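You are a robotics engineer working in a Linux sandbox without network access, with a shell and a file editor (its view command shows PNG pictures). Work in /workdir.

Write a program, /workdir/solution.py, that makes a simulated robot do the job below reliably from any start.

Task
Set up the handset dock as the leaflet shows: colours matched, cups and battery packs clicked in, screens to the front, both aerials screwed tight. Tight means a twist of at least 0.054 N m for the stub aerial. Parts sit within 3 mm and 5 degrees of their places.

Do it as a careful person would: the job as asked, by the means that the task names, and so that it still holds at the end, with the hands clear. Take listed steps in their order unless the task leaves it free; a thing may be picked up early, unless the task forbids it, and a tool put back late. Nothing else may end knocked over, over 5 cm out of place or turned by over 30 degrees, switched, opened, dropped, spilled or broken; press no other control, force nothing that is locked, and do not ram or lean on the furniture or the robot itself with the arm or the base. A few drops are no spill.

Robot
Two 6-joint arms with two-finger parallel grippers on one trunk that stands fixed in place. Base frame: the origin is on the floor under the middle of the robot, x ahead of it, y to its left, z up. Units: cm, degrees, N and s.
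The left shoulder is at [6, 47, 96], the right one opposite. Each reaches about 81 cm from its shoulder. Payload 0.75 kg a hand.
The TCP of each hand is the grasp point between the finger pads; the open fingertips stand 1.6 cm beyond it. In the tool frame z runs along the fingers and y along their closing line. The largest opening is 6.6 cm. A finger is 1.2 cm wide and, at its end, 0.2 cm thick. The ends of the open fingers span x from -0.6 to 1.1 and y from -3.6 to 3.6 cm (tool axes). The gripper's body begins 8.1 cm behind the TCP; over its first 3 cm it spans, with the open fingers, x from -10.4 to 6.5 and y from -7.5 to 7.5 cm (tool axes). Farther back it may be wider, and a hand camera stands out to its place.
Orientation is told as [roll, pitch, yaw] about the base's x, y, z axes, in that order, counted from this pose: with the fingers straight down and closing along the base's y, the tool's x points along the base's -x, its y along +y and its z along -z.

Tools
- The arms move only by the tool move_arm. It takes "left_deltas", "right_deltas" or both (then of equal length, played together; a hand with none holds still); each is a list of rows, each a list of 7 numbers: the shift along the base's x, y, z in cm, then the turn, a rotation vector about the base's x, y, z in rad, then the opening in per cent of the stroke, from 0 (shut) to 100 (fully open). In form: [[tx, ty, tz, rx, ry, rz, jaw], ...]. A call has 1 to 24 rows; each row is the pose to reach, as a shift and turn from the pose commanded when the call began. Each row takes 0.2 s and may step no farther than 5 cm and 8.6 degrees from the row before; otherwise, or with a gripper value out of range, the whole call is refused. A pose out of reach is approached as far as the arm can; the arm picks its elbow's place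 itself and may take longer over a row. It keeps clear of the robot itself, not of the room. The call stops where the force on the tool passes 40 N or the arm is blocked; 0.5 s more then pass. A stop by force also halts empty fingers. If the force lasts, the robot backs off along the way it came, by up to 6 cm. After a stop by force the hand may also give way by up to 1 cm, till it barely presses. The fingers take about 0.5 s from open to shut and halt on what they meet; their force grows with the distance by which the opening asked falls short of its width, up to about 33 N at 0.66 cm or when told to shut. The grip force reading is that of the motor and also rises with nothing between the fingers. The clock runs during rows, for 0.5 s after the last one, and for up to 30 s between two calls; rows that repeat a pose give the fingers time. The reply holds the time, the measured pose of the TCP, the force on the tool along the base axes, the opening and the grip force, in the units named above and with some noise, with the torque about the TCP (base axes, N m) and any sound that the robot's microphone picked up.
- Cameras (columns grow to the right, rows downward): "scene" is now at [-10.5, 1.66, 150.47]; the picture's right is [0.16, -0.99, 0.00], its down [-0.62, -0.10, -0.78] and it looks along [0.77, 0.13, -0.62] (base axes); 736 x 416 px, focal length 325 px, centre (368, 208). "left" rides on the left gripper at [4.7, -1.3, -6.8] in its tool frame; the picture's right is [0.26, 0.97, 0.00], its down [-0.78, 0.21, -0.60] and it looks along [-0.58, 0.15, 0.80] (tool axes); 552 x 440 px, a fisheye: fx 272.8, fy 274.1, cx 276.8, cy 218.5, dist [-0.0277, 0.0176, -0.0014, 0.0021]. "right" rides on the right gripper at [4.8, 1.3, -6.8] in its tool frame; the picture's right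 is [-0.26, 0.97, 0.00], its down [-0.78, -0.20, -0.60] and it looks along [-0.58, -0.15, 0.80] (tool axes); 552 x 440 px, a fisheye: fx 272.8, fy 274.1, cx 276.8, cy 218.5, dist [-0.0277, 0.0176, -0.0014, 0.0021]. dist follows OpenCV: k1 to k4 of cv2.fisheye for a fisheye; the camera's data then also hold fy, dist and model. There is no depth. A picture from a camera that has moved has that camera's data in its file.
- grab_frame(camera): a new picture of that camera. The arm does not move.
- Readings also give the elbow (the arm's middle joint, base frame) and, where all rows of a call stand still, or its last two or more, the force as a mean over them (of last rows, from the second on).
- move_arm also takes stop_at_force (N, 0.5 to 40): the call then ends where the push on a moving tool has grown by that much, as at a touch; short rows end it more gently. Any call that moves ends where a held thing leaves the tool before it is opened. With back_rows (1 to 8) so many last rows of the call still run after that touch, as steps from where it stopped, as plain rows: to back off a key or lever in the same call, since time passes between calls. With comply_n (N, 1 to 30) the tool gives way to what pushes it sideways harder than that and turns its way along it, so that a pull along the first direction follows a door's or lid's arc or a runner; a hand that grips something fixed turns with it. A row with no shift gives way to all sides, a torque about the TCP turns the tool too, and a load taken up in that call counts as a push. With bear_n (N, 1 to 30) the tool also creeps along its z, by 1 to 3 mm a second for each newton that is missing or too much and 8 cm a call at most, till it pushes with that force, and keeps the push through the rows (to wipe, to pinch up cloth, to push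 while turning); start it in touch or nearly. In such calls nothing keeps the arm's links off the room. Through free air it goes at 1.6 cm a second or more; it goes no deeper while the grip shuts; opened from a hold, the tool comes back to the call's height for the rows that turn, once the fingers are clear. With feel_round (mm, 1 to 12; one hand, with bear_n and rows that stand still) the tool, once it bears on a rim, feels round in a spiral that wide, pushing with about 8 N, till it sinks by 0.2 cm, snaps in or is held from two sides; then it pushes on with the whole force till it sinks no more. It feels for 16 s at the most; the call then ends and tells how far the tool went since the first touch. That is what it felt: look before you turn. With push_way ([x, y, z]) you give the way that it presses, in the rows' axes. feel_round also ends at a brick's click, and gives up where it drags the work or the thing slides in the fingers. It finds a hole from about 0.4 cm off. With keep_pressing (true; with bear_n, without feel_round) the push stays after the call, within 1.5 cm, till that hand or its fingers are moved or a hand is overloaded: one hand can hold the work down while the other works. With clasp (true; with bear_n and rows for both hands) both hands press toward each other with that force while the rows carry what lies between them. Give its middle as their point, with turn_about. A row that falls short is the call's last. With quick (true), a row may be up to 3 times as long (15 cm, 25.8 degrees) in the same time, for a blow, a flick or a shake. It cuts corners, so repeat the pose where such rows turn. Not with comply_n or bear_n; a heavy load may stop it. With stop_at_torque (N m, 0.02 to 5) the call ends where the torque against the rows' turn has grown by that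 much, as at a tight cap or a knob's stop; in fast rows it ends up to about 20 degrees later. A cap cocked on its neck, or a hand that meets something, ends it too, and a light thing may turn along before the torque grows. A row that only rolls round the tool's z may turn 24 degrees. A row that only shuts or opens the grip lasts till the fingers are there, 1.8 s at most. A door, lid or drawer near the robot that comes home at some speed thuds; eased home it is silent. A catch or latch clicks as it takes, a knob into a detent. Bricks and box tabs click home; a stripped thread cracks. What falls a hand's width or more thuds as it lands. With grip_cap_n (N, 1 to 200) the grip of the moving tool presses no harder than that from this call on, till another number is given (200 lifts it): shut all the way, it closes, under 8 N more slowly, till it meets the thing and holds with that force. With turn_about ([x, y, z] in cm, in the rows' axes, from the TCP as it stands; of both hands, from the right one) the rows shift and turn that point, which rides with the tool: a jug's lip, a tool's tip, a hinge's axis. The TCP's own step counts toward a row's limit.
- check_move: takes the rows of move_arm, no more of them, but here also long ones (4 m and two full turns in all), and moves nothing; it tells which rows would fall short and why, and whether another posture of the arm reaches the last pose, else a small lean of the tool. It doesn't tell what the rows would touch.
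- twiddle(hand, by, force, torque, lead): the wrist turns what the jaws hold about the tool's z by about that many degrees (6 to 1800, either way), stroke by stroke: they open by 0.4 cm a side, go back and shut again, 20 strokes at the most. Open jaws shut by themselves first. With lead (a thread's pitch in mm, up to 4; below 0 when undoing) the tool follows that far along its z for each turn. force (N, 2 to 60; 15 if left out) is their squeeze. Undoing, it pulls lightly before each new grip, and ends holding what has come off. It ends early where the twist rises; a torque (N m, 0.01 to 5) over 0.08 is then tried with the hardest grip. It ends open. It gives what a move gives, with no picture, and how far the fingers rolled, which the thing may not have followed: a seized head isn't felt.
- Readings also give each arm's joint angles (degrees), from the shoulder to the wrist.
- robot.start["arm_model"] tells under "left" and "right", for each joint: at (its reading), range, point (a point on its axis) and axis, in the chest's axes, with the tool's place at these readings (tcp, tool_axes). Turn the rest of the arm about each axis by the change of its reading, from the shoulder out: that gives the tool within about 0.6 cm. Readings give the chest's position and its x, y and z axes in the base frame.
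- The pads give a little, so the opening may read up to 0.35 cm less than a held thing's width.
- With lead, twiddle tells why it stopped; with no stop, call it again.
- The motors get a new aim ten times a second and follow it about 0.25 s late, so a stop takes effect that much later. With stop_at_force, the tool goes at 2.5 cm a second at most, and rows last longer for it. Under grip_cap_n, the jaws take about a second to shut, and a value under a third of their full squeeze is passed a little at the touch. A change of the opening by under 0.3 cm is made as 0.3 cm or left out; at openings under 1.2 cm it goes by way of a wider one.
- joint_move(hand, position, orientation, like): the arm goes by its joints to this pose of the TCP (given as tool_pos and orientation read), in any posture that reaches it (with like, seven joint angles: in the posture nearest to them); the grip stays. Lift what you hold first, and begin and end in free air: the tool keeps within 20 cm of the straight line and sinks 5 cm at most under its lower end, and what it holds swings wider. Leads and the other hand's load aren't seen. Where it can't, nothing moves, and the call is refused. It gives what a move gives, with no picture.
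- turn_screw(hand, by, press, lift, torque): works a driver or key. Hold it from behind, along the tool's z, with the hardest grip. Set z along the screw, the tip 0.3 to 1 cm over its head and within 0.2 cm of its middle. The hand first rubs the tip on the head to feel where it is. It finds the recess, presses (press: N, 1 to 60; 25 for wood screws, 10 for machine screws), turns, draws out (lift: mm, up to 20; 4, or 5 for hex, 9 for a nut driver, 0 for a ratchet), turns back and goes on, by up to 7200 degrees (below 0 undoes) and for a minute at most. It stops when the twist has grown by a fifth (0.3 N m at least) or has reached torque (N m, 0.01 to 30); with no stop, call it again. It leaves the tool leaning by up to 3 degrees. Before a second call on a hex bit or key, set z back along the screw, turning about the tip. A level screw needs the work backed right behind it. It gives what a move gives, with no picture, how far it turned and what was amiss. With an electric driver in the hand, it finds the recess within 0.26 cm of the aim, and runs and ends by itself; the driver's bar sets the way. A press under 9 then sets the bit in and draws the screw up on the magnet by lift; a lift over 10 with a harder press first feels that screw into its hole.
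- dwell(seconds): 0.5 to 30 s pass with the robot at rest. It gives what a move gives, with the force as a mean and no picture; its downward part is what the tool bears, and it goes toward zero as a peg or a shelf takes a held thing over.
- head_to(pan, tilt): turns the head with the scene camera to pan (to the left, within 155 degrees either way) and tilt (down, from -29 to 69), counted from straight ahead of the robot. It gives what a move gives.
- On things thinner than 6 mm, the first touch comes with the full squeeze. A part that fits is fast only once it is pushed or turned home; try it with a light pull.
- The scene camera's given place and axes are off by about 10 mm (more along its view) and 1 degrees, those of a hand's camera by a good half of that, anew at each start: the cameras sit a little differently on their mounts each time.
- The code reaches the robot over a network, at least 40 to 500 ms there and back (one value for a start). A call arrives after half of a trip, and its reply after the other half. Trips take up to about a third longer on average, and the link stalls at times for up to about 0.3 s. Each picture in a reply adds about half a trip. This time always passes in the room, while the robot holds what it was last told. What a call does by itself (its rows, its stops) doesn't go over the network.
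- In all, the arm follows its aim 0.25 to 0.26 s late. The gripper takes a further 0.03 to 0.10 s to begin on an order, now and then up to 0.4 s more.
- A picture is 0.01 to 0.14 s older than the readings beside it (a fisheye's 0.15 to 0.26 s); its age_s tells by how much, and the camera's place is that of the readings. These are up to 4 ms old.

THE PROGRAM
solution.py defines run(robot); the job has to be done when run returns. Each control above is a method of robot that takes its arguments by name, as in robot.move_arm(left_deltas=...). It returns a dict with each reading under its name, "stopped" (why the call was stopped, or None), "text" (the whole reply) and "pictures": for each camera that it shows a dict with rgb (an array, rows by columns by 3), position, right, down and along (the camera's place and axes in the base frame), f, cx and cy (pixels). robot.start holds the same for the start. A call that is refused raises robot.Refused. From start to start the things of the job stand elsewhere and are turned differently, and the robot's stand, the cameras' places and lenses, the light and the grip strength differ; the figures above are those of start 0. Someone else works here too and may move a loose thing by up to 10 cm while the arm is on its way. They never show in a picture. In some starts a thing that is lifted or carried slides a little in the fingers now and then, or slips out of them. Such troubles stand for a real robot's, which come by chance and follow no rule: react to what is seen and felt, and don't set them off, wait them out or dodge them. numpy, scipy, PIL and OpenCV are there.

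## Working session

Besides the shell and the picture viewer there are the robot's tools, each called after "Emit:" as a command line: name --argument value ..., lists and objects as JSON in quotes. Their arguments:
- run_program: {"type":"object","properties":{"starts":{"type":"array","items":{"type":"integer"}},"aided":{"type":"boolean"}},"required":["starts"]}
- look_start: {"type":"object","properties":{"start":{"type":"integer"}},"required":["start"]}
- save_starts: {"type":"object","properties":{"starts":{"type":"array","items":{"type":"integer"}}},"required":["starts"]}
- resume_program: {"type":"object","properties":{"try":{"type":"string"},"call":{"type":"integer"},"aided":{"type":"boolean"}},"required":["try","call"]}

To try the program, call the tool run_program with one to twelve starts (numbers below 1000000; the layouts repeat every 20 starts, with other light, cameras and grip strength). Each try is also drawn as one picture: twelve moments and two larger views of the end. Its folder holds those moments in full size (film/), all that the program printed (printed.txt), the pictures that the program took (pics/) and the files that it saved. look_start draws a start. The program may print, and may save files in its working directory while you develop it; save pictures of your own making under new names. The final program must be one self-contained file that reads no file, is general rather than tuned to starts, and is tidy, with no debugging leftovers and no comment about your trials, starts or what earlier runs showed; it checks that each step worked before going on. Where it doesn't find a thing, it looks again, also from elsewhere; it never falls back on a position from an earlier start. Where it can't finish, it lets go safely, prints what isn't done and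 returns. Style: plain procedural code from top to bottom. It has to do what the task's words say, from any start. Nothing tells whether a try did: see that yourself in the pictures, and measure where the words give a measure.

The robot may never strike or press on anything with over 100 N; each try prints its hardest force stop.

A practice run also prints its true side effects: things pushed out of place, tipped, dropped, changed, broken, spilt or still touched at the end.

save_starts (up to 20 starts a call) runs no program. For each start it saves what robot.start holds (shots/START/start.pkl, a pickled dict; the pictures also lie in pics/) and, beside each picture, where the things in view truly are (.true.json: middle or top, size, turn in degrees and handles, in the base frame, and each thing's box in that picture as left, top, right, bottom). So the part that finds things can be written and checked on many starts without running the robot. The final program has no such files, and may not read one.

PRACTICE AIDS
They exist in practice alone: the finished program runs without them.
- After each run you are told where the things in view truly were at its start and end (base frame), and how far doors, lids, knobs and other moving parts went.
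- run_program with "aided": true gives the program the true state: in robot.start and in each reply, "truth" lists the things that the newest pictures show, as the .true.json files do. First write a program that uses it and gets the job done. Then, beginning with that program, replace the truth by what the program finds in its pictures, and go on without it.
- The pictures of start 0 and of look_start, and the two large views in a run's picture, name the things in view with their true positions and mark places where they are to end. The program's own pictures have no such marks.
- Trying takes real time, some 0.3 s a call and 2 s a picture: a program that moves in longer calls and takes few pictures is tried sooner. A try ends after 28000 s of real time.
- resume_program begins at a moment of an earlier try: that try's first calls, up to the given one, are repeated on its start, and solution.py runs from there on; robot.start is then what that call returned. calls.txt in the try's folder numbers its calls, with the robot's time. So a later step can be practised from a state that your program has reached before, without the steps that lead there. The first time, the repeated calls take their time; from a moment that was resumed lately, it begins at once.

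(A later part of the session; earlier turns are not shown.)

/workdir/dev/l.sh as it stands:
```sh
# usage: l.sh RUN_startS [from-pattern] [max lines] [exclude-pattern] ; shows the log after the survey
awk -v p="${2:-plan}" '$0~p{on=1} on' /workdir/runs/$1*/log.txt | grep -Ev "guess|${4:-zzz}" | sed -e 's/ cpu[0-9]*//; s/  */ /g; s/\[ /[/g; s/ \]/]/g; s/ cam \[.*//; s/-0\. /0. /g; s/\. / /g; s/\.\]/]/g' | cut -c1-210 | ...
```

```bash
cd /workdir; sh dev/l.sh 027_start64 "DONE the green stylus" 48 "FORGET|\[[0-9]*, " | grep -v "TRUTH" | cut -c1-190; for s in 62 65 70 75; do sh dev/l.sh 027_start$s "DONE the green stylus" 16 "FORGET|\[[0-9]*, " | grep -v TRUTH | cut -c1-170 | sed -n '2,5p'; done; grep -c NOPICK runs/028*/log.txt
```

```text
[533 891s] DONE the green stylus
[533 891s] plan blue stylus right total 0.65 pick 0.04 place 0.19 to [-3.66 6.02 5.7] [0 0 1] grasp [0.01 0 6.78] dir [0.06 -0.51 -0.86] [0.48 0.13 -0.87] [68 51 57 -30 55 66]
[536 900s] fit 184 [536] | blue stylus 0.94 92 [0.33 0.52 0.02] [-5.3 6.1 0]
[541 905s] fit 185 [541] | blue stylus 0.10 52 [-0.06 -0.04 -0] [0.7 0.7 -0]
[541 905s] fit 186 [541] | blue stylus 0.17 28 [0.01 -0.01 -0.01] [0 -1.2 -0]
[541 905s] fit 187 [541] | blue stylus 0.15 42 [0.25 -0.25 0.02] [4.3 -1.3 -0]
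[541 905s] fit 188 [541] | blue stylus 0.22 24 [-0.01 -0.03 -0] [0.8 -2.1 -0]
[541 905s] fit 189 [541] | blue stylus 0.10 39 [0.03 0.01 -0] [-0.3 -2 0]
[541 905s] NOPICK blue stylus 3.16
[549 923s] FOUND blue stylus [-9.86 -35.57] 1.0 [-9.86 -35.57 5.42] [-0.13 -0.15 0.98]
[549 923s] plan blue stylus right total 0.59 pick 0.03 place 0.13 to [-3.66 6.02 5.7] [0 0 1] grasp [0.01 0 4.98] dir [-0.06 -0.61 -0.79] [0.48 0.13 -0.87] [68 53 57 -31 53 67]
[551 927s] fit 191 [551] | blue stylus 0.96 90 [0.02 0.07 0.01] [0.2 0.2 -0]
[556 932s] fit 192 [556] | blue stylus 0.02 89 [0.09 0.02 0] [-0.1 -0.2 0]
[556 932s] fit 193 [556] | blue stylus 0.00 0 [0 0 0] [0 0 0]
[556 932s] fit 194 [556] | blue stylus 0.00 24 [-0.04 0.01 -0] [-0.3 -0.1 0]
[556 932s] fit 195 [556] | blue stylus 0.00 38 [-0.05 0.01 0] [0.2 1 -0]
[556 932s] fit 196 [556] | blue stylus 0.00 0 [0 0 0] [0 0 0]
[556 932s] NOPICK blue stylus 3.16
[562 944s] FOUND blue stylus [-9.93 -35.31] 1.0 [-9.93 -35.31 5.42] [-0.17 -0.07 0.98]
[562 944s] plan blue stylus right total 0.58 pick 0.03 place 0.13 to [-3.66 6.02 5.7] [0 0 1] grasp [-0.01 0 4.98] dir [-0.08 -0.57 -0.82] [0.48 0.13 -0.87] [68 53 57 -31 53 67]
[564 949s] fit 198 [564] | blue stylus 0.96 89 [0.09 -0.15 0.01] [-2.1 -0.9 0]
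[570 955s] fit 199 [570] | blue stylus 0.06 90 [0.36 -0.01 -0] [-0.5 0.9 -0]
[570 955s] fit 200 [570] | blue stylus 0.00 20 [0 0 -0] [0 0 0]
[570 955s] fit 201 [570] | blue stylus 0.00 0 [0 0 0] [0 0 0]
[570 955s] fit 202 [570] | blue stylus 0.00 26 [0 0 0] [0 0 -0]
[570 955s] fit 203 [570] | blue stylus 0.00 12 [0.02 -0.01 0] [-0.1 -0.2 0]
[570 955s] NOPICK blue stylus 3.16
[576 969s] FOUND blue stylus [-9.44 -35.61] 1.0 [-9.44 -35.61 5.42] [-0.04 -0.16 0.99]
[576 969s] plan blue stylus right total 0.65 pick 0.03 place 0.19 to [-3.66 6.02 5.7] [0 0 1] grasp [-0.01 0 6.78] dir [-0.35 0.27 -0.9] [0.48 0.13 -0.87] [68 51 57 -30 55 65]
[579 976s] fit 205 [579] | blue stylus 0.97 91 [-0.44 0.09 0.01] [0.9 5.1 -0]
[542 981s] plan blue stylus right total 0.65 pick 0.04 place 0.19 to [-3.62 6.07 5.7] [0 0 1] grasp [0.01 0 6.78] dir [0.05 -0.5 -0.86] [0.48 0.13 -0.87] [66 50 57 -25 56
[545 990s] fit 194 [545] | blue stylus 0.97 89 [0.38 0.56 0.01] [-7.9 5.3 0]
[550 996s] fit 195 [550] | blue stylus 0.00 90 [0 -0.02 0] [-0.1 0.6 -0]
[550 996s] fit 196 [550] | blue stylus 0.00 14 [0 0 0] [0 0 0]
[596 1051s] plan blue stylus right total 1.23 pick 0.3 place 0.51 to [-3.64 6.12 5.69] [0 0 1] grasp [-0.02 0 6.79] dir [0.05 -0.87 -0.48] [0.75 0.43 -0.5] [67 57 60 -80 
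[599 1061s] fit 187 [599] | blue stylus 0.09 22 [-0.12 0.05 -0] [-1.2 -2.5 0]
[599 1061s] fit 188 [599] | blue stylus 0.06 29 [-0.09 0.01 -0] [0.2 -1.3 -0]
[599 1061s] fit 189 [599] | blue stylus 0.15 20 [-0.06 0.01 0] [-0.5 -4 -0]
[533 848s] plan blue stylus right total 0.94 pick 0.06 place 0.45 to [-3.67 6.05 5.7] [0 0 1] grasp [0.01 0 6.79] dir [0.01 -0.72 -0.69] [0.61 0.35 -0.71] [64 56 52 -37 3
[536 857s] fit 184 [536] | blue stylus 0.77 54 [0.33 0.47 0.01] [-3.5 5.7 0]
[541 862s] fit 185 [541] | blue stylus 0.36 89 [0.65 0.03 -0] [-0.9 0.4 0]
[541 862s] fit 186 [541] | blue stylus 0.00 21 [0.04 -0.01 0] [-0.2 -0.5 0]
[555 1034s] plan blue stylus right total 0.96 pick 0.06 place 0.47 to [-3.66 6.08 5.69] [0 0 1] grasp [0.01 0 6.79] dir [0.01 -0.72 -0.7] [0.61 0.35 -0.71] [65 56 52 -39 
[558 1043s] fit 188 [558] | blue stylus 0.92 68 [0.31 0.53 0.02] [-7 5.7 0]
[563 1049s] fit 189 [563] | blue stylus 0.00 87 [0.01 0 -0] [0 0.1 -0]
[563 1049s] fit 190 [563] | blue stylus 0.00 18 [0 0 0] [0 0 0]
runs/028_start77/log.txt:0
runs/028_start82/log.txt:10
runs/028_start85/log.txt:5
runs/028_start88/log.txt:0
```

```bash
cd /workdir; ls; wc -l src/*.py; cat dev/mk.sh; cat dev/ed.py
```

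```text
dev
keep
pics
runs
shots
solution.py
src
start0
summ.py
   162 src/a_base.py
   218 src/b_shapes.py
   463 src/c_vision.py
   418 src/d_motion.py
   116 src/dev.py
   160 src/e_a_plan.py
   267 src/e_b_handle.py
   174 src/e_bb_seat.py
   265 src/e_c_job.py
    68 src/x_stress.py
  2311 total
# usage: mk.sh [job file] ; "final" strips the DEV lines
cd /workdir/src
if [ "$1" = final ]; then cat a_base.py b_shapes.py c_vision.py d_motion.py e_*.py | grep -v '# DEV$' > ../solution.py
else cat a_base.py dev.py b_shapes.py c_vision.py d_motion.py e_*.py $1 > ../solution.py; fi
cd ..; python3 -c "import solution" && wc -l solution.py
def sub(f,a,b):
    f='/workdir/src/'+f;s=open(f).read();assert s.count(a)==1,(f,a,s.count(a));open(f,'w').write(s.replace(a,b))
def redef(f,name,text):
    "replace a whole top-level function"
    import re
    f='/workdir/src/'+f;s=open(f).read();m=re.search(r'^def '+name+r'\(.*?(?=\n\n\n|\n\Z)',s,re.S|re.M);assert m,name
    open(f,'w').write(s[:m.start()]+text.strip('\n')+s[m.end():])
```

```bash
cd /workdir; cat src/a_base.py src/b_shapes.py
```

```text
"""Sets up the handset dock as its leaflet shows.

The dock is found with the scene camera and then serves to calibrate both arms and their
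cameras. All poses are told in the frame in which the dock stood at first: the origin on the
board under its middle, x to its back, y to bay A, z up. Lengths are in cm, angles in rad.
"""
from functools import partial

import cv2
import numpy as np
from scipy.linalg import block_diag
from scipy.optimize import least_squares
from scipy.spatial import ConvexHull
from scipy.spatial.transform import Rotation

HANDS = ("left", "right")
X, Y, Z = np.eye(3)
RANDOM = np.random.default_rng(1)
LINK = {}      # the robot and its last readings
ARM = {}       # for each hand: calibration, commanded joints and opening
THINGS = {}    # every thing by its name: its shape and where it is
cv2.setNumThreads(1)


# ---------------------------------------------------------------- frames

def frame(axes=np.eye(3), place=(0, 0, 0)):
    axes, place = np.asarray(axes, float), np.asarray(place, float)
    pose = np.zeros(np.broadcast_shapes(axes.shape[:-2], place.shape[:-1]) + (4, 4))
    pose[..., :3, :3], pose[..., :3, 3], pose[..., 3, 3] = axes, place, 1
    return pose


def shift(*place):
    return frame(place=place)


def rot(vector):
    vector = np.asarray(vector, float)
    return Rotation.from_rotvec(vector.reshape(-1, 3)).as_matrix().reshape(vector.shape + (3,))


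def turn(axis, degrees):
    return frame(rot(np.multiply.outer(np.radians(degrees), axis)))


def inv(pose):
    back = np.swapaxes(pose[..., :3, :3], -1, -2)
    return frame(back, -(back @ pose[..., :3, 3:])[..., 0])


def apply(pose, points):
    points = np.asarray(points, float)
    if points.ndim == 1:
        return pose[..., :3, :3] @ points + pose[..., :3, 3]
    return points @ np.swapaxes(pose[..., :3, :3], -1, -2) + pose[..., None, :3, 3]


def moved(pose, step, pivot):
    """The pose shifted by step[:3] and turned by the vector step[3:] about the pivot."""
    step = np.asarray(step, float)
    axes = rot(step[..., 3:])
    return frame(axes, step[..., :3] + pivot - (axes @ np.asarray(pivot, float)[..., None])[..., 0]) @ pose


def lifted(pose, height):
    return frame(place=np.multiply.outer(height, Z)) @ pose


def between(first, second, point=(0, 0, 0)):
    """The shift of a point that rides on the pose, and the turn, from the first pose to the second."""
    swing = Rotation.from_matrix(second[:3, :3] @ first[:3, :3].T).as_rotvec()
    return np.r_[apply(second, point) - apply(first, point), swing]


def norm(vector):
    return np.linalg.norm(vector, axis=-1)


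def unit(vector):
    return vector / (norm(vector)[..., None] + 1e-12)


def grid(*axes):
    return np.stack(np.meshgrid(*axes, indexing="ij"), -1).reshape(-1, len(axes))


# ---------------------------------------------------------------- the arms

SHOULDER = {"left": shift(6, 47, 96), "right": shift(6, -47, 96)}
JOINT_SIGNS = {"left": np.array([-1, 1, 1, -1, 1, -1]), "right": np.ones(6)}
UPPER_ARM, FOREARM, HAND_LENGTH = np.array([5.955, 0, 30]), 30.0, 19.98
STRAIGHT_DOWN = np.diag([-1.0, 1, -1])
MOUNT = {"left": frame(rot([-0.5435, -0.4187, 1.2644]), [4.667, -1.242, -6.841]),
         "right": frame(rot([-0.4479, -0.5825, 1.7594]), [4.674, 1.295, -6.809])}
STIFFNESS = np.array([55, 220, 220, 48, 60, 24])               # N m / rad
PLAY = np.radians([0.26, 0.7, 0.33, 0.1, 0.08, 0.18])          # how far each joint trails its aim
SAG = np.radians([0, 0.022, 0.017, 0.029, 0.02, 0])            # how far it sags for each cm of lever
CLOSE_ENOUGH = np.radians([0.05, 0.08, 0.08, 0.15, 0.12, 0.2])
PARKED = np.radians([0, -22, 103, 0, 80, 0])
WIDEST = 6.6
PAD = np.array([0.2, 0, 1.0])                                  # where the pads bear, in tool axes
FINGER = np.array([[1.68, 0.43, 0.03, 0.5], [-1, 1.33, 0.28, 1.45], [-3, 2.0, 0.47, 2.3],
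                   [-5, 2.68, 0.66, 3.9], [-8.1, 2.68, 0.3, 3.9]])   # z, half width, inner and outer face


def links(joints):
    """Elbow, wrist and tool pose as seen from the shoulder."""
    def about(axis, k):
        return rot(joints[..., k, None] * axis)
    axes = about(Z, 0) @ about(Y, 1)
    elbow = axes @ UPPER_ARM
    axes = axes @ about(Y, 2)
    wrist = elbow + FOREARM * axes[..., 2]
    axes = axes @ about(Z, 3) @ about(Y, 4) @ about(Z, 5)
    return elbow, wrist, frame(axes, wrist + HAND_LENGTH * axes[..., 2])


def solve_joints(pose, is_reached=False):
    """Joint angles for a tool pose as seen from the shoulder; nan where it is out of reach."""
    wrist = pose[..., :3, 3] - HAND_LENGTH * pose[..., :3, 2]
    upper, kink = norm(UPPER_ARM), np.arctan2(UPPER_ARM[0], UPPER_ARM[2])
    cosine = (norm(wrist) ** 2 - upper ** 2 - FOREARM ** 2) / (2 * upper * FOREARM)
    bend = np.arccos(np.clip(cosine, -1, 1))
    waist = np.arctan2(wrist[..., 1], wrist[..., 0])
    lift = (np.arctan2(norm(wrist[..., :2]), wrist[..., 2]) - kink
            - np.arctan2(FOREARM * np.sin(bend), upper + FOREARM * np.cos(bend)))
    forearm = rot(waist[..., None] * Z) @ rot((lift + bend + kink)[..., None] * Y)
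    rest = np.swapaxes(forearm, -1, -2) @ pose[..., :3, :3]
    joints = np.stack([waist, lift, bend + kink, np.arctan2(rest[..., 1, 2], rest[..., 0, 2]),
                       np.arccos(np.clip(rest[..., 2, 2], -1, 1)), np.arctan2(rest[..., 2, 1], -rest[..., 2, 0])], -1)
    return np.where((np.abs(cosine)[..., None] <= 1) | is_reached, joints, np.nan)


def sensed(hand):
    """The joint angles that the motors report."""
    reading = LINK["reading"]
    axes = Rotation.from_euler("xyz", reading[hand + "_orientation"], degrees=True).as_matrix() @ STRAIGHT_DOWN
    return solve_joints(inv(SHOULDER[hand]) @ frame(axes, reading[hand + "_tool_pos"]), True)


def tool(hand, joints=None):
    """Where the tool truly is when the motors report these joint angles."""
    joints = sensed(hand) if joints is None else joints
    return ARM[hand]["base"] @ links(joints + ARM[hand]["offset"])[2]


def joints_for(hand, pose):
    return solve_joints(inv(ARM[hand]["base"]) @ pose) - ARM[hand]["offset"]


def strain(joints, straightest=35):
    """A cost that grows towards the joints' limits and the stretched arm, and is infinite beyond."""
    angle = np.degrees(joints)
    lowest, highest = np.array([-100, -90, straightest, -165, 20, -165]), np.array([100, 66, 150, 165, 112, 165])
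    room = np.minimum(angle - lowest, highest - angle)
    cost = (np.maximum(1 - room / [10, 6, 25, 25, 15, 20], 0) ** 2).sum(-1)
    return np.where((room >= 0).all(-1), cost, np.inf)


def opening(hand):
    return LINK["reading"][hand + "_finger_gap"]


# ---------------------------------------------------------------- the kit

PAINT = dict(blue=(42, 70, 118), green=(42, 92, 58), yellow=(140, 115, 40), black=(34, 35, 36), orange=(180, 110, 62),
             grey=(60, 64, 69), hole=(16, 16, 17), brass=(125, 105, 48), wood=(128, 115, 87), table=(122, 117, 88),
             panel=(40, 38, 32), screen=(85, 95, 80), window=(70, 32, 32))
TINTS = ("other", "blue", "green", "yellow", "black", "orange")
BAYS = {"blue": 11.0, "green": 1.0, "yellow": -9.0}
STUDS = {"left": (4.43, 14.8), "right": (4.43, -14.8)}
DOCK_TOP, POCKET_DEPTH, CUP_FLOOR, BAY_FLOOR, NUT_HEIGHT, STUD_HEIGHT = 2.92, 0.68, 0.8, 0.36, 0.28, 1.05
HOLE_DEPTH, CUP_HEIGHT, BAY_MIDDLE, PACK_PROUD, THREAD_LENGTH = 2.22, 4.2, 7.21, 0.45, 0.45
HANDSET_THICKNESS, THREAD_TURNS = 2.6, 4
CLICKED_THICKNESS = 3.47     # the most that the grip reads across a handset whose pack is in
BOARD_LOW, BOARD_HIGH, BOARD_THICKNESS = np.array([-18.5, -43]), np.array([11.5, 43]), 0.6


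def box(xs, ys, zs, bevel=0):
    """The corners of a box with these bounds and with its edges bevelled."""
    points = grid(xs, ys, zs)
    inward = np.sign(points.mean(0) - points)
    return np.vstack([points + bevel * inward * (1 - axis) for axis in np.eye(3)])


def rod(x, y, *profile, sides=24):
    """The corners of an upright rod that has these heights and radii."""
    angles = 2 * np.pi * np.arange(sides) / sides
    return np.array([[x + radius * np.cos(angle), y + radius * np.sin(angle), z] for z, radius in profile for angle in angles])


def label(xs, ys, zs, facing):
    """The corners of a patch of paint, which is taken as a very flat pyramid."""
    return np.vstack([grid(xs, ys, zs), grid(xs, ys, zs).mean(0) + 0.02 * facing])


def dock_solids():
    top, floor = DOCK_TOP, DOCK_TOP - POCKET_DEPTH
    solids = [(box((side * 6, side * 1.95), (-16.5, 16.5), (0, top)), "grey") for side in (-1, 1)]
    cuts = [-16.5] + sorted(y + side * 3.14 for y in BAYS.values() for side in (-1, 1)) + [16.5]
    solids += [(box((-1.95, 1.95), cuts[k:k + 2], (0, floor if k % 2 else top)), "grey") for k in range(7)]
    for colour, y in BAYS.items():
        solids += [(label((-5.02, -2.38), (y - 4.1, y + 3.13), [top], Z), colour),
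                   (rod(-3.6, y - 5, (top, 0.42), (top + 0.01, 0), sides=12), "hole")]
        solids += [(label((-0.31, 0.31), (y + k - 0.16, y + k + 0.16), [floor], Z), "brass") for k in (-0.8, 0, 0.8)]
    for x, y in STUDS.values():
        solids += [(rod(x, y, (top, 0.55), (top + NUT_HEIGHT, 0.55), sides=6), "brass"),
                   (rod(x, y, (top, 0.22), (top + STUD_HEIGHT, 0.22), sides=12), "brass")]
    return solids


def cup_solids(colour):
    solids = [box((-1.9, 1.9), (-3.1, 3.1), (0, CUP_FLOOR), 0.08), box((-1.9, -1.52), (-2.68, 2.68), (CUP_FLOOR, 2.57)),
              np.vstack([box((1.9, inner), (-2.68, 2.68), (CUP_FLOOR, top)) for inner, top in ((1.38, 3.95), (1.6, 4.2))])]
    solids += [np.vstack([box((-1.9, 1.9), (side * 3.1, side * inner), (CUP_FLOOR, top)) for inner, top in ((2.68, 3.95), (2.88, 4.2))])
               for side in (-1, 1)]
    return [(points, colour) for points in solids]


def handset_solids(colour):
    solids = [box((-1.3, 1.3), (-2.58, 2.58), ends, 0.15) for ends in ((0, 4.09), (10.33, 13))]
    solids += [box((-1.3, 1.3), (side * 2.58, side * 1.89), (0.3, 12.7), 0.1) for side in (-1, 1)]
    solids += [box((-1.3, BAY_FLOOR), (-2.58, 2.58), (0.3, 12.7), 0.14)]
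    return [(points, colour) for points in solids] + [
        (label([BAY_FLOOR], (-1.59, 1.59), (4.39, 10), X), "black"), (label([1.3], (-0.91, 0.91), (10.72, 11.35), X), "orange"),
        (label([-1.3], (-2.33, 2.33), (0.7, 12.33), -X), "panel"), (label([-1.32], (-2.02, 2.02), (7.35, 12), -X), "screen"),
        (label((-0.68, 0.68), (-1.68, 1.68), [13], Z), "window")]


def pack_solids():
    return [(box((0, 1.2), (-1.8, 1.8), (-3.02, 3.02), 0.08), "black"), (box((1, 1.8), (-2.09, 2.09), (-3.29, 3.29), 0.09), "black"),
            (label([1.8], (-0.93, 0.93), (2.29, 3.21), X), "orange")]


def stylus_solids(colour):
    return [(rod(0, 0, (0, 0.2), (0.5, 0.36), (8.4, 0.36)), colour), (rod(0, 0, (8.4, 0.52), (9.8, 0.52), (10, 0.33)), colour)]


def aerial_solids():
    return [(rod(0, 0, (0, 0.79), (1.45, 0.79)), "black"), (rod(0, 0, (1.45, 0.68), (8.85, 0.48), (9.2, 0.27)), "black")]


def outline(hull):
    """Rows for points along the edges of a convex solid: place, direction, and the normals of the two faces that meet there."""
    rows = [np.zeros((0, 12))]
    for facet, k in grid(np.arange(len(hull.simplices)), np.arange(3)):
        normals = hull.equations[[facet, hull.neighbors[facet, k]], :3]
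        if facet < hull.neighbors[facet, k] and norm(normals[0] - normals[1]) > 0.2:
            start, end = hull.points[np.delete(hull.simplices[facet], k)]
            axis = np.abs(end - start).argmax()
            spacing = max(0.2, np.ptp(hull.points, axis=0).max() / 100)
            low, high = sorted([start[axis] / spacing + 0.37, end[axis] / spacing + 0.37])
            shares = ((np.arange(np.ceil(low), high) - 0.37) * spacing - start[axis]) / (end - start)[axis]
            rest = np.r_[(end - start) / norm(end - start), normals.ravel()]
            rows.append(np.c_[start + np.outer(shares, end - start), np.tile(rest, (len(shares), 1))])
    return np.vstack(rows)


def add_thing(name, kind, solids):
    """Enters a thing that is made of convex solids, each given by its corners and its paint."""
    hulls, paints = [ConvexHull(points) for points, _ in solids], [paint for _, paint in solids]
    planes = [np.unique(hull.equations.round(6), axis=0) for hull in hulls]
    edges = np.vstack([outline(hull) for hull in hulls])
    low, high = np.array([hull.min_bound for hull in hulls]), np.array([hull.max_bound for hull in hulls])
    THINGS[name] = dict(
        name=name, kind=kind, is_rod=kind in ("stylus", "aerial"), low=low, high=high,
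        middle=(low.min(0) + high.max(0)) / 2, half=(high.max(0) - low.min(0)) / 2,
        planes=np.vstack(planes), owner=np.repeat(np.arange(len(planes)), [len(some) for some in planes]),
        outline=edges[np.unique(np.c_[edges[:, :3], edges[:, 6:9] + edges[:, 9:]].round(3), axis=0, return_index=True)[1]],
        paint=np.log(np.array([PAINT[paint] for paint in paints]) + 10.0),
        tint=np.array([TINTS.index(paint) if paint in TINTS else 0 for paint in paints]),
        on=None, at=None, last_seen=None, is_doubtful=False, failed=[])


def add_kit():
    add_thing("table", "ground", [(box((-22, 50), (-65, 65), (-3, -BOARD_THICKNESS)), "table")])
    add_thing("board", "ground", [(box(*zip(BOARD_LOW, BOARD_HIGH), (-BOARD_THICKNESS, 0)), "wood")])
    add_thing("rack", "fixture", [(box((-12, -9), (-38.5, -22.5), (0, 2.15)), "wood")])
    add_thing("dock", "fixture", dock_solids())
    for thing in THINGS.values():
        thing["at"] = np.eye(4)
    for colour in BAYS:
        add_thing(colour + " handset", "handset", handset_solids(colour))
        add_thing(colour + " cup", "cup", cup_solids(colour))
        add_thing(colour + " stylus", "stylus", stylus_solids(colour))
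    for number in "123":
        add_thing("pack " + number, "pack", pack_solids())
    for number in "12":
        add_thing("aerial " + number, "aerial", aerial_solids())


def of_kind(*kinds):
    return [thing for thing in THINGS.values() if thing["kind"] in kinds]


def parts():
    return of_kind("handset", "cup", "stylus", "pack", "aerial")


def anchor(name):
    """The pose of what a thing rides on: a hand, another thing, or (None) the room."""
    if name in HANDS:
        return tool(name)
    return np.eye(4) if name is None else where(THINGS[name])


def where(thing):
    return anchor(thing["on"]) @ thing["at"]


def set_pose(thing, pose):
    thing["at"] = inv(anchor(thing["on"])) @ pose


def attach(thing, name, pose=None):
    pose = where(thing) if pose is None else pose
    thing["on"] = name
    set_pose(thing, pose)


def rides_on(thing, name):
    return thing["on"] == name or (thing["on"] in THINGS and rides_on(THINGS[thing["on"]], name))


def is_placed(thing):
    return thing["at"] is not None and (thing["on"] not in THINGS or is_placed(THINGS[thing["on"]]))


def placed():
    return [thing for thing in THINGS.values() if is_placed(thing)]


def centre(thing):
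    return apply(where(thing), thing["middle"])


def corners(thing):
    return thing["middle"] + thing["half"] * grid(*[(-1, 1)] * 3)


def riders(thing):
    return [other for other in THINGS.values() if other["on"] == thing["name"]]


def is_clicked(pack):
    return pack["on"] in THINGS and pack["at"][0, 3] < BAY_FLOOR + PACK_PROUD / 2


def overhang(thing, poses):
    """How far what rides on the thing reaches below the thing itself in these poses."""
    points = np.vstack([corners(thing)] + [apply(other["at"], corners(other)) for other in riders(thing)])
    heights = apply(poses, points)[..., 2]
    return heights[..., :8].min(-1) - heights.min(-1)


def ground_height(places):
    """The height of the table, the board or the dock under these places."""
    on_board = ((places[..., :2] > BOARD_LOW) & (places[..., :2] < BOARD_HIGH)).all(-1)
    on_dock = (np.abs(apply(inv(where(THINGS["dock"])), places)[..., :2]) < THINGS["dock"]["half"][:2]).all(-1)
    return np.where(on_dock, DOCK_TOP, np.where(on_board, 0, -BOARD_THICKNESS))


# For each kind, the ways it can rest: which of its axes then points up, and what it costs to set it down so.
RESTS = dict(handset=[(X, 0.0), (Z, 0.5), (-X, 0.2), (Y, None), (-Y, None)],
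             cup=[(Z, 0.0), (Y, 0.3), (-Y, 0.3), (X, 0.3), (-X, 0.3), (-Z, None)],
             pack=[(X, 0.0), (-X, None), (Z, 1.0), (-Z, 1.0)],
             aerial=[(Z, 0.5), (X, None)],
             stylus=[(Z, None), (X, 1.0)])


def resting(thing, up, places):
    """Poses of the thing with this axis up and its middle over the places (x, y, yaw in degrees)."""
    tip = np.cross(up, Z) * np.pi / 2 if abs(up @ Z) < 0.5 else X * np.pi * (up @ Z < 0)
    spots = places * [1, 1, 0]
    spots[:, 2] = ground_height(spots) + abs(up @ thing["half"])
    if thing["kind"] == "stylus" and up @ Z > 0.5:
        spots[:, 2] += 0.4
    poses = frame(place=spots) @ turn(Z, places[:, 2]) @ frame(rot(tip)) @ shift(*-thing["middle"])
    return lifted(poses, overhang(thing, poses))
```

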